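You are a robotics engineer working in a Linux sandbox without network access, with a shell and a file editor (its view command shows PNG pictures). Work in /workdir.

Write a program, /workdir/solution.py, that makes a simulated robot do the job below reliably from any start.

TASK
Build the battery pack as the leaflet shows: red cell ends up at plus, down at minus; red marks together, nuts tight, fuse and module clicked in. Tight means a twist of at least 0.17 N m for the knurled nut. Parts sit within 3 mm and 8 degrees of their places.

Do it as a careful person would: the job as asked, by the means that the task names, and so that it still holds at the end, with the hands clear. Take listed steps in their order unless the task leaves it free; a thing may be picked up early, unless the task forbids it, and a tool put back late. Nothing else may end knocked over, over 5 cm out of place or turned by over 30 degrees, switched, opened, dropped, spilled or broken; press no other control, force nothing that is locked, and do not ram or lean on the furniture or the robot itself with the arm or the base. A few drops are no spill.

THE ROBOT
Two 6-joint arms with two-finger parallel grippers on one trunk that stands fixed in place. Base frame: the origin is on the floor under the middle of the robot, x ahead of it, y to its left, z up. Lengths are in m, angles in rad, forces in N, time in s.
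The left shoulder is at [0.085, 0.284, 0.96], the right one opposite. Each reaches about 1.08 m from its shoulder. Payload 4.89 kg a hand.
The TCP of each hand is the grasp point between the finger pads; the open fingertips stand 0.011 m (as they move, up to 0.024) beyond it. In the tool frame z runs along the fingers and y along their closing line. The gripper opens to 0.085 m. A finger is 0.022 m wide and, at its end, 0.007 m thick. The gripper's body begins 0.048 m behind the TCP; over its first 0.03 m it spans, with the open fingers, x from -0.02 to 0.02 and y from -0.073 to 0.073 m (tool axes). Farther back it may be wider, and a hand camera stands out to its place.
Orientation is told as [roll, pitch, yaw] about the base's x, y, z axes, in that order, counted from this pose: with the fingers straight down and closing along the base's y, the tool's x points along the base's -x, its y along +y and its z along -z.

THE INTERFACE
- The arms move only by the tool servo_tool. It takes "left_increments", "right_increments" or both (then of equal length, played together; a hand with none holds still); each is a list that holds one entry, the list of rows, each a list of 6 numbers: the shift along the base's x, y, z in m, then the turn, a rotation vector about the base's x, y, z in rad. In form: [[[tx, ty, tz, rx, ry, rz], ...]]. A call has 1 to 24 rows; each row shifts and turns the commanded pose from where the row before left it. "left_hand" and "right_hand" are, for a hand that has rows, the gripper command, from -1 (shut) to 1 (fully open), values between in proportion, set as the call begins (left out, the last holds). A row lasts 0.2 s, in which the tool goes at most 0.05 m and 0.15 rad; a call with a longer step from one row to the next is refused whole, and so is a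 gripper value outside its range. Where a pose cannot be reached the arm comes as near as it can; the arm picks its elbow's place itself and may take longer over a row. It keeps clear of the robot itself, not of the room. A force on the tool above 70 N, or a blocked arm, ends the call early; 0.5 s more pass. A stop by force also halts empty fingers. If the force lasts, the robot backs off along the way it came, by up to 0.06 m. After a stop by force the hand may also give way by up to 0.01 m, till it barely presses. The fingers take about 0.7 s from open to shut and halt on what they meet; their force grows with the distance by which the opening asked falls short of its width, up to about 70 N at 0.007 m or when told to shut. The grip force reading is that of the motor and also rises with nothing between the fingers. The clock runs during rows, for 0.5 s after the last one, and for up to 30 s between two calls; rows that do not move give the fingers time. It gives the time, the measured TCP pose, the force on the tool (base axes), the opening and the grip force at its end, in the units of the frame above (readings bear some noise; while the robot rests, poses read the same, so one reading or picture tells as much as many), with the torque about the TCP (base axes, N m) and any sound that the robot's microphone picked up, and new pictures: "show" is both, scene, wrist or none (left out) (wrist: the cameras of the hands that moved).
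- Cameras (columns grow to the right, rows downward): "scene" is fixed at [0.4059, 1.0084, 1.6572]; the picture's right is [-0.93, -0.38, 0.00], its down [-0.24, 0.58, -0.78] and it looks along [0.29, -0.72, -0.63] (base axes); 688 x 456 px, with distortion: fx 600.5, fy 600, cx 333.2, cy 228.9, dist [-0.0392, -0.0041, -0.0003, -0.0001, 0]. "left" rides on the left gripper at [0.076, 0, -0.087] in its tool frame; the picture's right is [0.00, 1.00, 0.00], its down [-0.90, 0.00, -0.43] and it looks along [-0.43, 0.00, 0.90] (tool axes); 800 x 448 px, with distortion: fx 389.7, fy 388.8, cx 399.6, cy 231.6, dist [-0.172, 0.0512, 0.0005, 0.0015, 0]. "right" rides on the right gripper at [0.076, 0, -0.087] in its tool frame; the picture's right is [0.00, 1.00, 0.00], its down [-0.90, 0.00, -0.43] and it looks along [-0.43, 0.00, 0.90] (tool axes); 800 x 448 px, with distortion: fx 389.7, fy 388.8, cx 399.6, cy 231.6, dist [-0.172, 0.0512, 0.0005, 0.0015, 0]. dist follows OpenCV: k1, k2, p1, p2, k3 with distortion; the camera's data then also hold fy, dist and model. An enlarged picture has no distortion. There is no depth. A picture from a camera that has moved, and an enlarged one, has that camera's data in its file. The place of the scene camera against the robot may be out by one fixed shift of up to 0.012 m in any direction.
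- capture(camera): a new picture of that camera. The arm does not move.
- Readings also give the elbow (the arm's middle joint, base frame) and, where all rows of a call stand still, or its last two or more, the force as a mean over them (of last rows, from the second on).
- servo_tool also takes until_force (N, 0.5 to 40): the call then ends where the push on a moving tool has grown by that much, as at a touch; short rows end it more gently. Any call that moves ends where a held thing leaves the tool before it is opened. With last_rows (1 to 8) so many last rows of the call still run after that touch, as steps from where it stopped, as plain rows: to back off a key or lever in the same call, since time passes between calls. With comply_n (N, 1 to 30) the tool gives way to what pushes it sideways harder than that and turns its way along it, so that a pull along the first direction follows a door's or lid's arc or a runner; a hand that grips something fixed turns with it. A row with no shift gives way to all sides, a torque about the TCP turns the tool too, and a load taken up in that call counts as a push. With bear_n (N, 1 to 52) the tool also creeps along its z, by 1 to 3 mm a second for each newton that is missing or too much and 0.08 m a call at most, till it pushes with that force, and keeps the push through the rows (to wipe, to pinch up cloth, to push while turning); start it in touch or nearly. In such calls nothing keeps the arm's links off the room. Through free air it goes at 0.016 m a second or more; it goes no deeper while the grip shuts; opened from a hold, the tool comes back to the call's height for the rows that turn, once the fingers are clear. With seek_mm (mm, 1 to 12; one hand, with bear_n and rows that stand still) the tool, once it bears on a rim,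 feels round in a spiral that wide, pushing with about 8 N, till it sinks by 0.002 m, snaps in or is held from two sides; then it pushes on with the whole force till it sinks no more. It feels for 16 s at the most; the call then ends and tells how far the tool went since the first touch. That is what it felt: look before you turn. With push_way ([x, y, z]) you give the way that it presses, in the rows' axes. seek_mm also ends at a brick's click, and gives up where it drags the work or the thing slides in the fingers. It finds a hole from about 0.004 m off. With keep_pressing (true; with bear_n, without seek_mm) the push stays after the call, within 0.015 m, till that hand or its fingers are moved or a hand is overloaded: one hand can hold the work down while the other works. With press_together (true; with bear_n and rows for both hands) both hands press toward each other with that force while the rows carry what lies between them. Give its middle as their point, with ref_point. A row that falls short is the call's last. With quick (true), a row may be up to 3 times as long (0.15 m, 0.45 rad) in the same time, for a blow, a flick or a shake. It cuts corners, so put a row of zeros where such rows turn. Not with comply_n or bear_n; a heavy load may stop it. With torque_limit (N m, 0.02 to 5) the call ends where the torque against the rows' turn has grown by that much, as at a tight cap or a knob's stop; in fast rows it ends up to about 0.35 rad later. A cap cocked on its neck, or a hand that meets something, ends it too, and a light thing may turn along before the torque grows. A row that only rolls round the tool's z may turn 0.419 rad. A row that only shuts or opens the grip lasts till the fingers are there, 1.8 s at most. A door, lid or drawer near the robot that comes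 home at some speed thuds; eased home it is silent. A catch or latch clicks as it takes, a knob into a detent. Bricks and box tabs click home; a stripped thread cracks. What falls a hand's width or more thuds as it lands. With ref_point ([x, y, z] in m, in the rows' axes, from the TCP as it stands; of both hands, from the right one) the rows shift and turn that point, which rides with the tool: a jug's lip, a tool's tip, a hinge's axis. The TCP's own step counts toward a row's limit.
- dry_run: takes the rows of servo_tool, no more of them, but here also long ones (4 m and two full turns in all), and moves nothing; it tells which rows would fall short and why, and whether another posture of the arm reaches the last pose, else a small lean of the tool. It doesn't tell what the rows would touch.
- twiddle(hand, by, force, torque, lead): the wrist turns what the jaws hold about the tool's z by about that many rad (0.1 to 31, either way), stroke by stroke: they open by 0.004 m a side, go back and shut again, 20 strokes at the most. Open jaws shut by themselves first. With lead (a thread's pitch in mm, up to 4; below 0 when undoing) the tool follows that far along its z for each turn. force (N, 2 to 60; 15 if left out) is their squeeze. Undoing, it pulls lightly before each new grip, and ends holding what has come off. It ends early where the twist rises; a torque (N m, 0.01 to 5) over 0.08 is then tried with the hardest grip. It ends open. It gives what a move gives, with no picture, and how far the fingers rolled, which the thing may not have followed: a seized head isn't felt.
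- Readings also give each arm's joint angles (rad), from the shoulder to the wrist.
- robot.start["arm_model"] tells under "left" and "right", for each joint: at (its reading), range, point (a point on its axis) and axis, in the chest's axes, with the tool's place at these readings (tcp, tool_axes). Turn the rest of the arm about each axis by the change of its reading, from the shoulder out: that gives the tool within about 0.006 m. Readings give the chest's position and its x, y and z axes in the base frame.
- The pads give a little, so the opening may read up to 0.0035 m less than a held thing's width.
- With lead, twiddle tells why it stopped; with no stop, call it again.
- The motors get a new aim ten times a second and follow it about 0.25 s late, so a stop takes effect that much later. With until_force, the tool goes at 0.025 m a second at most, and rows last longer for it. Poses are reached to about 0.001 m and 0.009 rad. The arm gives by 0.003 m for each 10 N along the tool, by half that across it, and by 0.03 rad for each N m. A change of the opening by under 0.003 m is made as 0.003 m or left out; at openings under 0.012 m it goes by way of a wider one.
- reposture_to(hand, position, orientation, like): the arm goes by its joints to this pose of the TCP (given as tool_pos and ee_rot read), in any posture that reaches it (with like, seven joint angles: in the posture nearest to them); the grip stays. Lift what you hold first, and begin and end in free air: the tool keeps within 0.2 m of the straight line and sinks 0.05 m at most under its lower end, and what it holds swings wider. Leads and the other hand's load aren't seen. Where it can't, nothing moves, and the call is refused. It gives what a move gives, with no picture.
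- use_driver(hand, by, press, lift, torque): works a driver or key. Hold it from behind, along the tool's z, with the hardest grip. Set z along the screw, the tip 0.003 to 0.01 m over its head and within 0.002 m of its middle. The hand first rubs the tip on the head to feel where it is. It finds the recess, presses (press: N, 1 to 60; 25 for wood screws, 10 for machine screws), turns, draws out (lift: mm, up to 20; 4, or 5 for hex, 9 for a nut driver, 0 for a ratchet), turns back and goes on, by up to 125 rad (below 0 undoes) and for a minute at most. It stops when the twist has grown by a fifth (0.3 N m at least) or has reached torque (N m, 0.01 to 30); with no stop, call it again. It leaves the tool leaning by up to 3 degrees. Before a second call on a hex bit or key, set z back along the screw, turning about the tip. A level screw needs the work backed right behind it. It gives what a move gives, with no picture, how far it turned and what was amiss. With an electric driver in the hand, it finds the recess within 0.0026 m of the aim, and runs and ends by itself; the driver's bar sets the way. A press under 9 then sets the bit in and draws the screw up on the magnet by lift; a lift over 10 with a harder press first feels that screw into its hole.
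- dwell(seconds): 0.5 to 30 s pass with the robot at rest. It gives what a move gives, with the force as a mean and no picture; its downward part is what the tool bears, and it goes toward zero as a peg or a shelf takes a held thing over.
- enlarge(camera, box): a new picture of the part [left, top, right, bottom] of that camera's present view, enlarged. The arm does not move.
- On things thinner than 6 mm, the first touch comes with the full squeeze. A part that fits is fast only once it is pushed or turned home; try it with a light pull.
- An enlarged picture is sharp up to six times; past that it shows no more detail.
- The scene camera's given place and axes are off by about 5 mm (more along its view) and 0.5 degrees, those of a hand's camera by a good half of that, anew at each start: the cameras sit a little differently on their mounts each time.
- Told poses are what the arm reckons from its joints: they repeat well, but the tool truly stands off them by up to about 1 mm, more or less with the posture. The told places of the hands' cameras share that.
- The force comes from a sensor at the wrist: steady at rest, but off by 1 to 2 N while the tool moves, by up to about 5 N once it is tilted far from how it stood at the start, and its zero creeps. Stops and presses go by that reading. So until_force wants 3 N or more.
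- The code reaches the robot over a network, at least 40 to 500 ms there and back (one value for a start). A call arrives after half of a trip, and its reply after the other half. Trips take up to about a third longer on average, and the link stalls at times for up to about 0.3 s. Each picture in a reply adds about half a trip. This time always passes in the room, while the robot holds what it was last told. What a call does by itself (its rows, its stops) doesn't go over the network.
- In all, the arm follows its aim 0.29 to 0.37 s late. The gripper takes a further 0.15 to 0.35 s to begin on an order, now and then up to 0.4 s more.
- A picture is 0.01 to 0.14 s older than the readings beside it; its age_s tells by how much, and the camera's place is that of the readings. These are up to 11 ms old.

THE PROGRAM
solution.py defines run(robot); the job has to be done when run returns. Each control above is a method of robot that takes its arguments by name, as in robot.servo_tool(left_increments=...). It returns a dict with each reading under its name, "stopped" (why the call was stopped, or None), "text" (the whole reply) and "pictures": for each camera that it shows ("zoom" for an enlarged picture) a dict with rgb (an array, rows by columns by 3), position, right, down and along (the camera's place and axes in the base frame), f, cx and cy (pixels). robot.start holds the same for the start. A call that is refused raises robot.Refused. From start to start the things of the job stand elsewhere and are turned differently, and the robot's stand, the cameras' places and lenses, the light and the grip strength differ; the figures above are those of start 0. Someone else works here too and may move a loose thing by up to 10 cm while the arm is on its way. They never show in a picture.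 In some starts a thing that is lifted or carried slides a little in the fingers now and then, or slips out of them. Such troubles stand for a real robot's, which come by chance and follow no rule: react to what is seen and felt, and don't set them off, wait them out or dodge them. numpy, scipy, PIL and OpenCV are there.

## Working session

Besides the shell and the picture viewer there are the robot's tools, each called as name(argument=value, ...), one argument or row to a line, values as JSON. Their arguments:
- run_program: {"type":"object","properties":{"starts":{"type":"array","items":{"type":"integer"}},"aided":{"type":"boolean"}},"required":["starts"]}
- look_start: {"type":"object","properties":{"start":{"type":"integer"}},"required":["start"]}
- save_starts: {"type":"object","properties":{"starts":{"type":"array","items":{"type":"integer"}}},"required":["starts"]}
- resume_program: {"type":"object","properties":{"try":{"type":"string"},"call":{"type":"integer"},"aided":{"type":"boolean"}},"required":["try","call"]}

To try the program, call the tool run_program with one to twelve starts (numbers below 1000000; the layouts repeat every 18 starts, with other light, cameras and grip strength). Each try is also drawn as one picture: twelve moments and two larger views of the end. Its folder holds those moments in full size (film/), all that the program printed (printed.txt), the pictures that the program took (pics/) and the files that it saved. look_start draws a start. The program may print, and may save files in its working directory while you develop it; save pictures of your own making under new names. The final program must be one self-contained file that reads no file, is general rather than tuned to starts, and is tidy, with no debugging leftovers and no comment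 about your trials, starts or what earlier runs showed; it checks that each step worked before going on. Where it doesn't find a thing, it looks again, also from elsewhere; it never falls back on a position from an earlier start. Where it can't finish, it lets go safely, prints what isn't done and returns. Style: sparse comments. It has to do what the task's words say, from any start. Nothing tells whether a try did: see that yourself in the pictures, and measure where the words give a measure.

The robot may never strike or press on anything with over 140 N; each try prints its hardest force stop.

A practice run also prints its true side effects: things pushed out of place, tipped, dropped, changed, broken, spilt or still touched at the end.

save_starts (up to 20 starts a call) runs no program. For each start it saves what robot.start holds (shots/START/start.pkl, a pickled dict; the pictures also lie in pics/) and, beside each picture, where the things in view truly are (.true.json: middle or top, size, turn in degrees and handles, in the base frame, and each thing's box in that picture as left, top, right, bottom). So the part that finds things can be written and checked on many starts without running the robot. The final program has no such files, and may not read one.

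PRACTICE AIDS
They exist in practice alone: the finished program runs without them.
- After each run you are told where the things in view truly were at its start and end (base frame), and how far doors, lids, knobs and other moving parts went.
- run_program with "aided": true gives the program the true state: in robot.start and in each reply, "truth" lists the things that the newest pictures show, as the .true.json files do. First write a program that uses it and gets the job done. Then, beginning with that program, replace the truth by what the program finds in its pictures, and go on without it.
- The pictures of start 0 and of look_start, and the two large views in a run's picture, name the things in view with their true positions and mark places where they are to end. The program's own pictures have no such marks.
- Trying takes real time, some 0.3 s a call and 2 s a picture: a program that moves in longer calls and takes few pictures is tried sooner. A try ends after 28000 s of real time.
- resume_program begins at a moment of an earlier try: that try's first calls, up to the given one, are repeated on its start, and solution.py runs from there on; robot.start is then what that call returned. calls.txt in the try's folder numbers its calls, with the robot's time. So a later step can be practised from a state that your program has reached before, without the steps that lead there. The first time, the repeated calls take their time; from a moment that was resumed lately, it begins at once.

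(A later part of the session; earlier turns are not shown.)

```bash
cd /workdir && for r in 028_start46 028_start51; do echo $r; awk '/CHECKPOINT nut at y -68/{f=1} f' runs/$r/notes.txt | grep -v -E "spot|close |pack|bear|seated|REAL" | sed -E 's/ +/ /g; s/survey.*\(fuse/survey (fuse/' | cut -c1-150; done; grep -B4 -A3 "sleeve is not where" runs/028_start51/notes.txt | sed -E 's/ +/ /g' | cut -c1-130; cat /tmp/a.txt /tmp/b.txt
```

```text
028_start46
[493 1115s] CHECKPOINT nut at y -68
[493 1115s] TROUBLE putting in the fuse the fuse lies where no hand can take it
[516 1149s] survey (fuse 0.6788,0.2725,0.7553/90/-124) (module 0.6783,-0.1235,0.7574/90/135))
[516 1149s] TROUBLE putting in the fuse the fuse lies where no hand can take it
[538 1182s] survey (fuse 0.6786,0.2722,0.7558/90/-124) (module 0.6785,-0.1235,0.7574/90/135))
[538 1182s] plan fuse 0.6786,0.2722,0.7558/90/-124 24.59 ((left 135 33 1.10) (left 135 43 0.00)) 0.8394,0.2702,0.7560/90/-120
[540 1191s] confirm fuse 1.00 [ 0.3 0.9 0. 0.5 -0.6 7.9]
[543 1198s] closed 28.80 45.0 [-0.2 -1.9 1.4]
[546 1202s] regard 0.92 [ -0.4 1.1 0.1 -25.3 0.2 -0.3]
[548 1207s] set down [-0.3 -0.1 -0.3 -0.7 -0.6 0.2]
[551 1210s] confirm fuse 1.00 [ 0.3 -0.4 0. 0. -0.4 -1.1]
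[551 1210s] plan fuse 0.8393,0.2697,0.7557/90/-120 1.82 ((left 45 43 0.00) (left 45 35 3.20)) False
[553 1216s] confirm fuse 0.85 [-0.7 -0.7 -0.2 1.2 -1.2 -2.3]
[556 1223s] closed 28.80 45.4 [-1.3 -0.2 1.4]
[560 1233s] regard 0.97 [-1.2 -0.4 0. 0.2 3.3 0. ]
[563 1238s] regard 0.98 [-0. 0. -0.1 -0.1 -0.4 0.4]
[565 1242s] aligned [-0. -0.2 -0. 6.7 -2.5 5.4]
[566 1243s] sunk 7.50 [ 0.3 0.2 8.9 -8.1 -2.5 -4.8] [-0.5 -0.7 5.4] [0.7 0.5 1.6]
[568 1250s] plugged [ -1.2 0.2 0.6 -6.3 -55.6 -0.6] None
[574 1263s] press touch [ 0. 0.3 1.5 0. -2. 2.8] [ 0.1 -0.5 1.6]
[575 1266s] SOUND {'heard': 'snap'}
[576 1270s] pressed [ -0.3 0.1 -1.4 2. -11. 1.8]
[577 1271s] CHECKPOINT fuse
[577 1271s] plan module 0.6785,-0.1235,0.7574/90/135 16.57 ((right 65 48 0.00) (right 65 48 0.00)) 0.6789,-0.3496,0.7570/90/-120
[580 1281s] confirm module 0.70 [-0.2 0.4 -0.1 3.3 6.3 -7.5]
[583 1288s] closed 25.90 0.0 [ 0.3 -2.2 -0.7]
[583 1288s] TROUBLE putting in the module the fingers missed the module
[607 1324s] survey ((module 0.7096,-0.1879,0.7569/90/133))
[607 1324s] plan module 0.7096,-0.1879,0.7569/90/133 1.47 ((right 30 48 0.00) (right 30 40 4.90)) False
[609 1332s] confirm module 0.85 [0.6 0.5 0. 3.3 4.3 3.5]
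[612 1340s] closed 33.80 46.1 [ 0.1 -2.6 -2.9]
[616 1348s] regard 0.72 [ 1.2 -1.9 -0.1 25.6 1.2 0.6]
[620 1355s] regard 0.66 [-0.1 0.1 -0. 0.2 0.7 0.2]
[622 1359s] aligned [ 0.4 -0.1 0.2 2.2 -0.3 4.8]
[623 1360s] sunk 7.50 [-0.3 0.1 8.8 -0.5 -7.8 -5.8] [ 2.3 -0.8 2.5] [ 2.7 -1.3 1.9]
[624 1364s] SOUND {'heard': 'snap'}
[625 1367s] plugged [ -0.7 0.3 -5.5 1.7 -73.8 -2.2] snap
[628 1370s] CHECKPOINT module
028_start51
[511 1147s] CHECKPOINT nut at y -68
[511 1147s] plan fuse 0.8796,-0.0978,0.7534/90/90 13.11 ((right 90 43 0.00) (right 90 43 0.00)) 0.7103,-0.0901,0.7539/90/-60
[514 1158s] confirm fuse 0.95 [ -0.2 -0.1 -0. -3. 0.6 -20.5]
[517 1166s] closed 28.90 35.2 [0.1 0.9 0.6]
[520 1172s] regard 0.79 [ 1.1 0.9 -0.1 0.6 2.7 -0.1]
[522 1177s] set down [ 0.3 0.5 6.1 -1.1 1.9 2.7]
[522 1177s] TROUBLE putting in the fuse the fuse met something on its way down
[549 1218s] survey (fuse 0.7103,-0.2503,0.7537/90/-0) (module 0.7306,-0.0304,0.7550/90/-30))
[549 1218s] plan fuse 0.7103,-0.2503,0.7537/90/-0 10.73 ((right 60 43 0.00) (right 60 43 0.00)) 0.7103,-0.0901,0.7539/90/-60
[551 1225s] confirm fuse 1.00 [ 0.2 -0.4 0. -0.1 -1.7 1.8]
[554 1233s] closed 28.90 34.9 [ 0.8 1. -0.7]
[557 1238s] regard 0.87 [ 1.2 0.8 0. 0.2 -0.1 -0.3]
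[559 1243s] set down [-0.2 0.6 2.3 -2.8 -2.1 0.5]
[562 1246s] confirm fuse 1.00 [ 0.3 0.3 -0. -0.4 -0.5 -4.2]
[562 1246s] plan fuse 0.7105,-0.0893,0.7561/90/-60 1.23 ((right 30 43 0.00) (right 30 35 1.60)) False
[564 1249s] confirm fuse 0.81 [ 0.2 -1.1 -0.1 1.7 0.3 0.5]
[566 1255s] touched [-0.4 -0.5 -1. -0. 1.5 -2.1]
[568 1259s] closed 28.90 35.3 [-0.1 0.6 0.9]
[571 1265s] regard 0.82 [-3.4 0.9 3.6 0.5 32.9 -0.2]
[575 1272s] regard 0.81 [ 0.4 -0.1 0.1 -0. -1. -0.1]
[576 1275s] aligned [-0.1 0. -0.3 0. 0.9 -1.9]
[577 1276s] sunk 7.50 [ 0.1 -0.2 8.2 -0. -5.9 -0.1] [-0.4 -2. 3.9] [1.9 1.2 1.4]
[578 1280s] SOUND {'heard': 'snap'}
[579 1283s] plugged [ -0.3 0.8 -5.5 -4.5 -94.8 -12. ] snap
[582 1286s] CHECKPOINT fuse
[582 1286s] plan module 0.7306,-0.0304,0.7550/90/-30 15.60 ((right 90 58 0.00) (right 90 58 0.00)) 0.7303,-0.0601,0.7549/90/-90
[584 1293s] confirm module 0.89 [-0. -0.3 -0. 1.1 2.2 4.9]
[587 1300s] closed 44.10 34.6 [0.9 0.6 0.3]
[590 1304s] regard 0.77 [ 0.7 1. -0.2 -0. 1.2 0.1]
[592 1310s] set down [ 0.1 0.3 0.1 -1. 1.7 3.5]
[595 1313s] confirm module 0.91 [-0.1 -0.1 0. -4.2 -3.7 1.9]
[595 1313s] plan module 0.7303,-0.0600,0.7550/90/-90 1.41 ((right 30 48 0.00) (right 30 40 4.90)) False
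[597 1318s] confirm module 0.91 [ 0.2 -0.5 -0.1 -2.1 0. 0.4]
[600 1326s] closed 33.90 35.0 [-0.2 -0.8 2.1]
[603 1333s] regard 0.67 [-1.1 0.5 0.1 -1.4 1.4 0.8]
[607 1340s] regard 0.51 [ 1. 0. -0.6 0.4 2.7 -0.3]
[609 1344s] aligned [ 0. 0.2 0.3 -5. 1.3 -4.6]
[610 1345s] sunk 7.50 [-0.2 -0.4 9.3 5. -3.3 4.6] [-0.1 -0.7 4.5] [1. 0.4 0.6]
[611 1348s] SOUND {'heard': 'snap'}
[612 1352s] plugged [ -1.5 -0.4 -6.3 26.3 -83.5 3.8] snap
[615 1355s] CHECKPOINT module
[263 594s] seated 0.81 [-0.1 -0. -0.8 3.1 -8. 0. ]
[263 594s] CHECKPOINT cell at x -22, y 39
[263 594s] plan sleeve at y 68 0.6664,0.4180,0.7635/0/0 0.18 ((left 0 29 0.00) (left 0 21 0.00)) False
[265 599s] confirm sleeve 0.14 [ 1.1 6.8 -0. -0. -0.1 0.1]
[265 599s] TROUBLE putting in the sleeve at y 68 the sleeve is not where it was
[286 627s] spot sleeve 0.67 0.7464,0.0968,0.7622/1/-0
[286 627s] spot nut 0.79 0.7534,0.0171,0.7546/1/0
[286 627s] spot nut 0.77 0.8622,0.2640,0.7545/2/0
028_start61 [-0.9 -0.1 -0.9] 0.87 [-0.9 -0.1 -0.9] 0.87 [-0.7 -0.9 -0.7] 0.85 [-0.7 -0.9 -0.7] 0.85 27s
028_start44 [ 0.8  0.2 -1. ] 0.89 [ 0.8  0.2 -1. ] 0.89 [ 0.9  1.1 -0.4] 0.84 [ 0.9  1.1 -0.4] 0.84 16s
028_start45 [ 0.7 -0.1 -1. ] 0.88 [ 0.7 -0.1 -1. ] 0.88 [ 1.2  0.1 -0.8] 0.80 [ 1.2  0.1 -0.8] 0.80 26s
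028_start46 [-0.6 -0.  -0.5] 0.89 [-0.6 -0.  -0.5] 0.89 [-0.9 -1.  -1. ] 0.76 [-0.9 -1.  -1. ] 0.76 29s
028_start51 [ 0.5 -0.1 -1.1] 0.87 [ 0.5 -0.1 -1.1] 0.87 [0.7 1.  0.8] 0.75 [ 0.7  1.2 -0.1] 0.76 40s
027_start37 [ 0.4 -0.4 -0.1] 0.89 [ 0.4 -0.4 -0.1] 0.89 [1.7 0.2 1. ] 0.85 [1.7 0.2 1.1] 0.85 29s
028_start61 [-0.9 -0.1 -0.9] 0.87 [-0.9 -0.1 -0.9] 0.87 [-0.7 -0.9 -0.7] 0.85 [-0.7 -0.9 -0.7] 0.85 18s
027_start43 [-0.8 -0.5 -1.2] 0.83 [-1.  -0.4  0.1] 0.83 [ 0.1 -2.  -0.9] 0.81 [ 0.3 -2.  -1.3] 0.82 27s
027_start48 [ 1.4 -0.2  0.7] 0.80 [ 1.4 -0.2  0.7] 0.80 [ 1.   0.7 -0.8] 0.78 [ 1.   0.7 -0.8] 0.78 19s
027_start57 [ 1.  -0.3 -0.3] 0.85 [ 1.  -0.3 -0.3] 0.85 [ 0.   1.3 -0.8] 0.81 [ 0.   1.3 -0.8] 0.81 19s
024_start29 [-1.  -0.8 -1.3] 0.84 [-1.  -0.8 -1.3] 0.84 [ 0.1 -0.8  0.7] 0.81 [ 0.1 -0.8  0.7] 0.81 22s
024_start31 [ 0.   0.7 -0.6] 0.79 [ 0.   0.7 -0.6] 0.79 [-1.1 -0.7 -1.1] 0.83 [-1.1 -0.7 -1.1] 0.83 31s
024_start32 [-0.1  1.1 -0.8] 0.80 [-0.1  1.1 -0.8] 0.80 [-0.9  0.  -1.1] 0.83 [-0.9  0.  -1.1] 0.83 17s
```

```bash
cd /workdir && ls && wc -l src/*.py && cat full.sh dev.sh lg.sh && cat /tmp/bash_jobs.1000/893f3f59e72f/rc
```

```text
__pycache__
bp.py
build.py
corr1.pkl
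data
dev.py
dev.sh
final.py
fits
full.sh
harness.py
kin.py
lab.py
lg.sh
m1.py
m2.py
m3.py
mkdata.py
mont.py
pics
rect.py
runs
sf.py
shots
solution.py
src
src_bak_024
start0
t1.py
t10.py
t11.py
t12.py
t13.py
t14.py
t15.py
t16.py
t17.py
t18.py
t19.py
t2.py
t20.py
t21.py
t22.py
t23.py
t24.py
t25.py
t26.py
t27.py
t28.py
t29.py
t3.py
t30.py
t31.py
t32.py
t33.py
t34.py
t35.py
t36.py
t37.py
t38.py
t39.py
t4.py
t40.py
t41.py
t42.py
t43.py
t44.py
t45.py
t46.py
t47.py
t48.py
t49.py
t5.py
t6.py
t7.py
t8.py
t9.py
tsurvey.py
   134 src/10_geometry.py
   163 src/20_parts.py
    90 src/25_holds.py
   176 src/30_vision.py
   352 src/35_find.py
   111 src/38_reach.py
   182 src/40_arm.py
   195 src/45_plan.py
   203 src/50_bench.py
   472 src/60_job.py
  2078 total
#!/bin/bash
# solution.py = the real run() with notes and checkpoints
cat > /workdir/solution.py <<F
import sys; sys.path.insert(0,'/workdir')
import harness
def run(robot):
    harness.STATE['record']=True
    harness.whole(robot)
F
cd /workdir && python3 -c "import harness"
#!/bin/bash
# dev.sh CKPATH UPTO : solution.py that goes on from a checkpoint
cat > /workdir/solution.py <<F
import sys; sys.path.insert(0,'/workdir')
from harness import *
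def run(robot):
    job=restore(robot,'/workdir/runs/$1')
    try:
        for seat in seats(job.plus_columns)[len(job.built):$2]:
            job.achieve(seat); checkpoint(job)
    except Trouble as e: note('TROUBLE',e)
    finally: timing()
F
cd /workdir && python3 -c "import harness"
#!/bin/bash
# lg.sh RUN FROM TO : log lines of these calls; lg.sh RUN : events
d=$(ls -d /workdir/runs/$1 2>/dev/null || ls -d /workdir/runs/$1*); f=$d/notes.txt; [ -f $f ] || f=$d/printed.txt
if [ -z "$2" ]; then grep -E "TROUBLE|INJECTED|seek|on pack|shove|crack|thud" $f | sed -E 's/ +/ /g; s/; the commanded pose.*//; s/putting in the //; s/the (left|right) arm was stopped: stopped in//' | cut -c1-130
else awk -v a=$2 -v b=$3 '{n=substr($1,2)+0} n>=a && n<=b' $f | sed -E 's/ +/ /g' | cut -c1-190; ficat: /tmp/bash_jobs.1000/893f3f59e72f/rc: No such file or directory
```

```bash
cd /workdir && cat src/10_geometry.py src/20_parts.py src/25_holds.py
```

```text
"""Builds the battery pack: cells, sleeves, spacer, guards, contact plate, nuts, fuse and module."""
import copy
import functools
import itertools
from collections import Counter, namedtuple

import cv2
import numpy as np
from scipy import ndimage
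from scipy.spatial import ConvexHull, cKDTree
from scipy.spatial.transform import Rotation

MM = 0.001
X, Y, Z = np.eye(3)
HANDS = ('left', 'right')


# ---------------------------------------------------------------- poses (4 x 4 matrices)

def unit(v):
    return v / np.linalg.norm(v)


def shift(x=0.0, y=0.0, z=0.0):
    T = np.eye(4)
    T[:3, 3] = x, y, z
    return T


def turn(axis, degrees):
    T = np.eye(4)
    T[:3, :3] = Rotation.from_rotvec(np.radians(degrees) * np.asarray(axis, float)).as_matrix()
    return T


def frame(origin, x, z):
    T = np.eye(4)
    T[:3, 2] = unit(z)
    T[:3, 1] = unit(np.cross(z, x))
    T[:3, 0] = np.cross(T[:3, 1], T[:3, 2])
    T[:3, 3] = origin
    return T


def inverse(T):
    out = np.eye(4)
    out[:3, :3] = T[:3, :3].T
    out[:3, 3] = -T[:3, :3].T @ T[:3, 3]
    return out


def apply(T, points):
    return points @ T[:3, :3].T + T[:3, 3]


def raised(pose, height):
    return shift(z=height) @ pose


def nudge(T, step):
    """T shifted by step[:3] and turned about its own origin by step[3:], both in the outer axes."""
    out = T.copy()
    out[:3, :3] = Rotation.from_rotvec(step[3:]).as_matrix() @ T[:3, :3]
    out[:3, 3] += step[:3]
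    return out


def between(A, B):
    return np.r_[B[:3, 3] - A[:3, 3], Rotation.from_matrix(B[:3, :3] @ A[:3, :3].T).as_rotvec()]


def distance(A, B):
    return np.linalg.norm(A[:3, 3] - B[:3, 3])


def angle(a, b):
    return np.degrees(np.arccos(np.clip(unit(a) @ unit(b), -1, 1)))


# ---------------------------------------------------------------- shapes (sizes in mm)

class Piece:
    """A convex solid, or a flat marking that shows from the side it faces. A solid hides nothing within its slack."""

    def __init__(self, points, colour=None, facing=None, slack=0.5):
        self.points = np.asarray(points, float) * MM
        self.colour, self.facing, self.slack, self.planes = colour, facing, slack * MM, None
        self.centre = self.points.mean(0)
        self.radius = np.linalg.norm(self.points - self.centre, axis=1).max()
        if facing is None:
            self.planes = np.unique(ConvexHull(self.points).equations.round(6), axis=0)

    def moved(self, pose):
        return Piece(apply(pose, self.points) / MM, self.colour, None if self.facing is None else pose[:3, :3] @ self.facing, self.slack / MM)

    def gap(self, points):
        return (points @ self.planes[:, :3].T + self.planes[:, 3]).max(-1)

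    def hides(self, eye, points):
        start = self.planes[:, :3] @ eye + self.planes[:, 3] + self.slack
        end = points @ self.planes[:, :3].T + self.planes[:, 3] + self.slack
        with np.errstate(divide='ignore', invalid='ignore'):
            cut = start / (start - end)
        enter = np.where((start > 0) & (end <= 0), cut, 0).max(1)
        leave = np.where((start <= 0) & (end > 0), cut, 1).min(1)
        return (enter < leave) & ~((start > 0) & (end > 0)).any(1)


def box(x, y, z, colour=None, bevel=0.0, slack=0.5):
    corners = np.array(list(itertools.product(x, y, z)), float)
    inward = np.sign(corners.mean(0) - corners) * bevel
    return Piece(np.vstack([corners + inward * keep for keep in 1 - np.eye(3)]), colour, slack=slack)


def circle(x, y, radius, z, sides=28):
    a = np.arange(sides) * 2 * np.pi / sides
    return np.c_[x + radius * np.cos(a), y + radius * np.sin(a), np.full(sides, z)]


def rod(x, y, radius, z, colour=None, bevel=0.0, sides=28):
    rings = [(radius - bevel, z[0]), (radius, z[0] + bevel), (radius, z[1] - bevel), (radius - bevel, z[1])]
    return Piece(np.vstack([circle(x, y, r, h, sides) for r, h in dict.fromkeys(rings)]), colour)


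def disc(x, y, radius, z, colour, facing=Z):
    return Piece(circle(x, y, radius, z), colour, facing)


def patch(x, y, z, colour):
    return Piece([(a, b, z) for a in x for b in y], colour, Z)


def around(middle, half):
    return middle - half, middle + half


# ---------------------------------------------------------------- the kit (mm; the holder's top middle is the pack's origin)

MAT, TABLE = -28, -38
BOARD = (-179, 200), (-380, 380)
BENCH = (-195, 215), (-520, 560)
ROWS, COLUMNS, STUDS, SLOTS = (22, -22), (39, 13, -13, -39), (68, -68), (40, -40)
PLUS_COLUMNS = 39, -13


def surface(pieces, spacing=3 * MM):
    points = []
    for piece in pieces:
        if piece.planes is None:
            continue
        low, high = piece.points.min(0), piece.points.max(0)
        grid = np.stack(np.meshgrid(*[np.linspace(a, b, int((b - a) / spacing) + 2) for a, b in zip(low, high)]), -1).reshape(-1, 3)
        gap = piece.gap(grid)
        grid, gap = grid[np.abs(gap) < spacing * 0.6], gap[np.abs(gap) < spacing * 0.6]
        normal = piece.planes[(grid @ piece.planes[:, :3].T + piece.planes[:, 3]).argmax(1), :3]
        points.append(grid - normal * gap[:, None])
    return np.vstack(points)


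class Part:
    """pieces: its model. rests: how it may be found lying. settings: how it may be set down.
    probes: (colour, points) to find it by. twins: the turns that leave it the same; lookalikes: those that nearly do."""

    def __init__(self, name, pieces, rests=(), settings=(), probes=(), twins=(np.eye(4),), round_=False, lookalikes=()):
        self.name, self.pieces, self.rests, self.settings = name, pieces, rests, settings
        self.twins, self.round, self.lookalikes = list(twins), round_, lookalikes
        self.probes = [(colour, np.array(points, float) * MM) for colour, points in probes]
        self.cloud = surface(pieces)
        self.radius = np.linalg.norm(self.cloud, axis=1).max()


def grid_of(x, y, z):
    return list(itertools.product(x, y, z))


def rest(height, tilt=0):
    return shift(z=height * MM) @ turn(Y, tilt)


def bored(radius, half, bore):
    ends = [(half, Z), (-half, -Z)]
    return [rod(0, 0, radius, (-half, half), 'any', 0.65)] + [disc(0, 0, r, z, 'any', way) for z, way in ends for r in (radius - 0.65, bore)]


def holder_pieces():
    pieces = [box((-47, 47), (-82, 82), (MAT, 0)), patch((-47, 47), (-82, 82), 0, 'any'), patch((-38, -22), (61, 79), 0, 'red')]
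    pieces += [rod(0, y, 3, (0, 60), sides=12) for y in STUDS]
    pieces += [patch(around(x, 1.75), (-50.2, 50.2), 0, 'dark') for x in SLOTS]
    pieces += [disc(x, y, 12, 0, 'dark') for x in ROWS for y in COLUMNS]
    pieces += [patch((-1.8, 1.8), around(y, 7.6), 0, 'light') for y in COLUMNS]
    return pieces + [patch(x, around(y, 1.8), 0, 'light') for y in PLUS_COLUMNS for x in ((-7.6, -1.8), (1.8, 7.6))]


def fitting_pieces():
    pieces = [rod(x, y, 15.8, (MAT, MAT + 12), sides=12) for x in (-70, -130) for y in (155, 210, 265, 320)]
    for y in (155, 215, 270, 320):
        pieces += [rod(-5, y, 7.8, (MAT, MAT + 4), sides=12), rod(-5, y, 2.4, (MAT, MAT + 14), sides=6)]
    pieces += [box((-136, -114), around(y, half), (MAT, MAT + 14)) for y, half in ((40, 20), (-40, 22))]
    pieces += [box((-38, 38), around(y, 4.5), (MAT, MAT + 10)) for y in (87, -87)]
    pieces += [box(around(x, 4.5), (-64, 64), (MAT, MAT + 10)) for x in (52, -52)]
    pieces += [box(x, around(y, 2), (MAT, MAT + 8)) for x in ((-35, 45), (-152, -72)) for y in (-205, -255)]
    return pieces + [box((73, 87), around(y + d, 6), (MAT, MAT + 14)) for y in (-165, -295) for d in (-33, 33)]


def plate_pieces():
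    pieces = [box((-47, 47), (-82, 82), (0, 5), 'green'), box((-14.2, 14.2), (-38, 38), (5, 20)),
              patch((-14.2, 14.2), (-38, 38), 20, 'any'), box((25, 41), (-75, -57), (5, 12.5), 'yellow', 1.5),
              patch((-40, -24), (59, 77), 5, 'red'), patch((-1.6, 1.6), around(21, 10.15), 20, 'dark'),
              patch((-2.55, 2.55), around(-19, 12.15), 20, 'dark')]
    return pieces + [patch(around(x, 8.1), around(y, 21.1), 5, 'orange') for x in (28, -28) for y in (26, -26)]


def spacer_pieces():
    pieces = [box((-37.1, 37.1), (-56.1, 56.1), (0, 6.1), 'blue', slack=1.6), box((-6, 6), (-35, 35), (5, 18), None, 1.4),
              patch((-4.6, 4.6), (-33.6, 33.6), 18, 'any')]
    for side in (1, -1):
        pieces += [box((-13.1, 13.1), (side * 56, side * 80.1), (0, 6.1), 'blue'), box((-13, 13), (side * 54, side * 58), (-0.7, 6.8)),
                   rod(0, side * 68, 7.4, (6, 19), 'any', 1), disc(0, side * 68, 3.4, 18.7, 'dark')]
    return pieces + [disc(x, y, 11.25, 4.8, 'any') for x in ROWS for y in COLUMNS]


def guard_pieces():
    """The sheet, and its corners as lines of their own: edge-on, nothing else tells how it is held."""
    corners = [box((-1, 1), around(y, 0.02), around(z, 0.02), 'any') for y in (50, -50) for z in (34.2, -34.2)]
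    return [box((-1.5, 1.5), (-50, 50), (-35, 35), 'yellow'), *corners]


def blade(thick, wide):
    return Piece([(x, side * y, z) for x in (-thick, thick) for side in (1, -1) for y, z in ((wide, 0), (wide, -10.5), (wide - 1.5, -12))], 'any')


HALF_TURN = np.eye(4), turn(Z, 180)
ROUND = [turn(Z, a) for a in range(0, 360, 15)]
ROUND_AND_OVER = ROUND + [T @ turn(X, 180) for T in ROUND]

FITTINGS = Part('fittings', fitting_pieces())
HOLDER = Part('holder', holder_pieces(), [rest(-MAT)], (),
              [('red', grid_of((-34, -26), (65, 75), [0])), ('dark', grid_of((-34, 0, 34), (-75, -58, 56), [0])),
               ('light', grid_of([0], COLUMNS, [0]))])
CELL = Part('cell', [rod(0, 0, 10.85, (25.5, 34), 'red', 0.8), rod(0, 0, 10.7, (-26.4, 25.5), 'green'), rod(0, 0, 10.7, (-34.8, -26.4), 'any', 0.8),
                     rod(0, 0, 4, (34, 35)), disc(0, 0, 4, 35.1, 'light'), disc(0, 0, 7.8, -35.2, 'light', -Z)],
            [rest(35), rest(10.5, 90), rest(35, 180)], [rest(35), rest(10.5, 90), rest(35, 180)],
            [('cell', grid_of([0], [0], (20, 8, -8, -20))), ('red', circle(0, 0, 6.5, 32, 6))], ROUND, True)
SLEEVE = Part('sleeve', bored(7.5, 13, 4.3), [rest(13), rest(7.5, 90)], [rest(13), rest(7.5, 90)], (), ROUND_AND_OVER, True)
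NUT = Part('nut', bored(11.5, 6, 4.1), [rest(6), rest(11.5, 90), rest(10, 22), rest(10, 42)], [rest(6), rest(11.5, 90), rest(6, 180)], (), ROUND, True)
SPACER = Part('spacer', spacer_pieces(), [rest(6)], [rest(0)],
              [('blue', grid_of([0], (-76, -50, -25, 0, 25, 50, 76), [6]) + grid_of((-32, 32), (-52, -26, 0, 26, 52), [6])),
               ('not blue', grid_of((-22, 22), (-68, -39, -13, 13, 39, 68), [6]))], HALF_TURN)
GUARD = Part('guard', guard_pieces(), [rest(38), rest(1.5, 90)], [rest(1.5, 90)],
             [('yellow', grid_of([0], (-45, -15, 15, 45), (-15, 8, 31))),
              ('not yellow', grid_of([0], (-56, 56), (-15, 8, 31)) + grid_of([0], (-30, 0, 30), (-42, 42)))],
             [A @ B for A in HALF_TURN for B in (np.eye(4), turn(X, 180))])
PLATE = Part('plate', plate_pieces(), [rest(7)], [rest(0)],
             [('green', grid_of((-42, -12, 12), (-76, -54), [5]) + grid_of((-12, 12, 42), (54, 76), [5]) + grid_of((-42, 42), (-25, 0, 25), [5])),
              ('orange', grid_of((-30, 30), (-42, -12, 12, 42), [5])), ('red', grid_of((-35, -29), (64, 72), [5]))])
FUSE = Part('fuse', [box((-5, 5), (-14.5, 14.5), (0, 21), 'orange', 1.8), blade(1.5, 10)], [rest(5, 90)], [rest(5, 90)],
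            [('orange', grid_of([0], (-11.5, 11.5), (3, 10.5, 18))), ('pale', grid_of([0], (-6, 0, 6), (-5, -9))),
             ('not orange', grid_of([0], (-20, 20), (4, 17)) + grid_of([0], (-9, 9), (-6, 26)))],
            lookalikes=[shift(z=21 * MM) @ turn(X, 180)])
MODULE = Part('module', [box((-6, 6), (-17, 17), (8, 32), 'purple', 1.8), box((-6, 6), (-15, 15), (0, 8), 'any', 1), blade(2, 12)],
              [rest(6, 90)], [rest(6, 90)],
              [('purple', grid_of([0], (-14, 14), (11, 20, 29))), ('pale', grid_of([0], (-8, 0, 8), (2, -8))),
               ('not purple', grid_of([0], (-23, 23), (12, 28)) + grid_of([0], (-10, 10), (1, 38)))],
              lookalikes=[shift(z=40 * MM) @ turn(X, 180)])


# ---------------------------------------------------------------- the gripper

OPEN = 85


def fingertip(opening):
    return 0.0243 - 0.0572 * (1 - np.sqrt(1 - ((opening / 2 - 0.005) / 0.0572) ** 2))


def gripper_boxes(opening, shut_to=None):
    """Boxes (low and high corners, tool frame) round the hand while its opening goes to shut_to."""
    wide, narrow = opening / MM / 2, (opening if shut_to is None else shut_to) / MM / 2
    tip, back = fingertip(2 * narrow * MM) / MM, fingertip(opening) / MM
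    finger = [(11, narrow, wide + 7, back - 38, tip), (8, narrow + 7, wide + 13, back - 38, tip - 5),
              (19.5, narrow, wide + 14, back - 52, tip - 38), (14, narrow + 13, wide + 31, back - 56, tip - 37),
              (19.5, 0.75 * narrow, max(wide + 32, 50), back - 70, tip - 54)]
    boxes = [((-x, min(s * a, s * b), z0), (x, max(s * a, s * b), z1)) for x, a, b, z0, z1 in finger for s in (1, -1)]
    boxes += [((-20, -64 - wide / 4, -100), (20, 64 + wide / 4, -48)), ((-38, -38, -170), (38, 38, -98)),
              ((-58, -17, -121), (-30, 17, -83)), ((30, -15, -126), (100, 15, -80))]
    return np.array(boxes) * MM


def finger_pieces(opening):
    return [box(*(corners / MM + [[-0.7], [0.7]]).T) for corners in gripper_boxes(opening)[:10]]


def finger_strips(opening):
    """The grey flanks of the fingertips, which face the hand's camera."""
    half, tip = opening / MM / 2, fingertip(opening) / MM
    return [Piece(grid_of([10.8], (side * (half + 1.8), side * (half + 6.95)), (tip - 35.4, tip - 1.3)), 'light', X) for side in (1, -1)]
PLAIN, PLUGS = (SLEEVE, NUT), (FUSE, MODULE)


@functools.cache
def hand_cloud(opening, shut_to):
    boxes = gripper_boxes(opening * MM, shut_to * MM)
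    points = [surface([box(*(corners / MM).T)], 4 * MM) for corners in boxes]
    return np.vstack(points).astype(np.float32)


class Hold:
    """A way to hold a part: the tool's pose in its frame, leaning about the closing line."""

    def __init__(self, width, lean, x, z, cost=0.0, over=False, about=np.eye(4), passing=False):
        self.width, self.lean, self.passing = width, lean, passing
        self.cost = cost + (lean / 60) ** 2 * (not passing)
        self.pose = (about @ shift(x * MM, 0, z * MM) @ turn(Y, 180 - lean) @ turn(Z, 180 * over)
                     @ shift(z=-fingertip(width * MM)))


def leaning_holds(width, leans, low, half=np.inf, cost=0.0, about=np.eye(4)):
    """Holds whose pads reach down to low along the part's axis, and less than half past that axis."""
    holds = []
    for lean in leans:
        sin, cos = np.sin(np.radians(lean)), np.cos(np.radians(lean))
        x = 6 * sin if lean < 40 else min(6 * sin, half - 1.3 - 11 * cos)
        holds += [Hold(width, lean, x, low + 11 * abs(sin), cost, over, about) for over in (False, True)]
    return holds


def side_holds(width, x, heights, cost=1.0, passing=False):
    return [Hold(width, 90, x, z, cost + abs(z) / 50, over, passing=passing) for z in heights for over in (False, True)]


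def blade_holds(width, half, middle):
    holds = side_holds(width, half - 1.3, [middle - 3])
    for lean, over in itertools.product((30, 45, 60), (False, True)):
        sin, cos = np.sin(np.radians(lean)), np.cos(np.radians(lean))
        holds.append(Hold(width, lean, half - 1.1 - 11 * cos, middle + (lean - 45) / 5 - 11 * sin, 0, over))
    return holds


def spare_holds(width, depths, middle, offsets, about=np.eye(4), leans=(90, 65, 115, 45, 135)):
    """Shallow, slanting or off-centre holds on a lying part: good enough to get it out of a tight spot."""
    holds = []
    for lean, (rank, x), offset, over in itertools.product(leans, enumerate(depths), offsets, (False, True)):
        cos = np.cos(np.radians(lean))
        cost = 6 + 3 * rank + abs(offset) / 3 + 2 * abs(cos) - (lean / 60) ** 2
        holds += [Hold(width, lean, x - 11 * abs(cos), middle + offset - 12 * cos, cost, over, about)] if not rank or lean == 90 else []
    return holds


def endways(middle):
    return shift(z=middle * MM) @ turn(X, 90)


def mirrored(hold):
    other = copy.copy(hold)
    other.pose = FLIPPED @ hold.pose
    return other


def either_end(holds):
    return holds + [mirrored(hold) for hold in holds]


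ACROSS, FLIPPED = turn(Z, 90), turn(X, 180)
LEANS = 0, 15, 30, 45, 60
HOLDS = {
    CELL: either_end(leaning_holds(21, LEANS, 15, 10.5)) + side_holds(21, 6, [0], passing=True) + side_holds(21, 6, [-23, 23]),
    SLEEVE: leaning_holds(15, LEANS[:2], -2, 7.5) + leaning_holds(15, LEANS[2:], -7, 7.5) + side_holds(15, 5, [0]),
    NUT: either_end(leaning_holds(23, [0], -3.5) + leaning_holds(23, LEANS[1:], -4.8, 11.5)) + side_holds(23, 6, [0]),
    SPACER: leaning_holds(74, LEANS[:3], -3, about=ACROSS) + leaning_holds(12, LEANS[:4], 8, cost=1, about=ACROSS),
    GUARD: (leaning_holds(3, LEANS[:4], 22, about=ACROSS)
            + [Hold(70, 0, y, 0.5, 1, over, turn(Y, 90) @ ACROSS, True) for y in (-32, 32) for over in (False, True)]),
    PLATE: leaning_holds(28.4, (0, 15, -15, 30, -30, 45, -45), 7, about=ACROSS),
    FUSE: blade_holds(29, 5, 13),
    MODULE: blade_holds(34, 6, 27),
}
SPARE_HOLDS = {
    CELL: spare_holds(21, (7, 3), 0, (0, -15, 15, -30, 30)) + spare_holds(70, (7, 3), 0, [0], endways(0), [90]),
    SLEEVE: (spare_holds(15, (6, 3), 0, (0, 7, 14)) + spare_holds(26, (6, 2), 0, (0, -7, 7), endways(0), [90])
             + [Hold(15, 0, x, z, 6 + abs(x) / 3) for x in (0, -6, 6) for z in (-2, 4)]),
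    NUT: (spare_holds(23, (8, 3), 0, (0, -6, 6, -10, 10)) + spare_holds(12, (6, -3), 0, (0, -8, 8), endways(0), [90])
          + either_end([Hold(23, 0, x, z, 6 + abs(x) / 3 + z) for x in (0, -6, 6) for z in (-3.5, 0)])),
    SPACER: [],
    GUARD: spare_holds(70, [0.5], 0, (0, -20, 20, -40, 40), endways(0)),
    PLATE: [],
    FUSE: spare_holds(29, (3.7, 0.2), 10.5, (0, -6, 6, -12, 12)) + spare_holds(33, [3.7], 0, (0, -6, 6, -12, 12), endways(4.5)),
    MODULE: spare_holds(34, (4.7, 0.5), 20, (0, -7, 7, -14, 14)) + spare_holds(44, [4.7], 0, (0, -7, 7, -14, 14), endways(10)),
}
```

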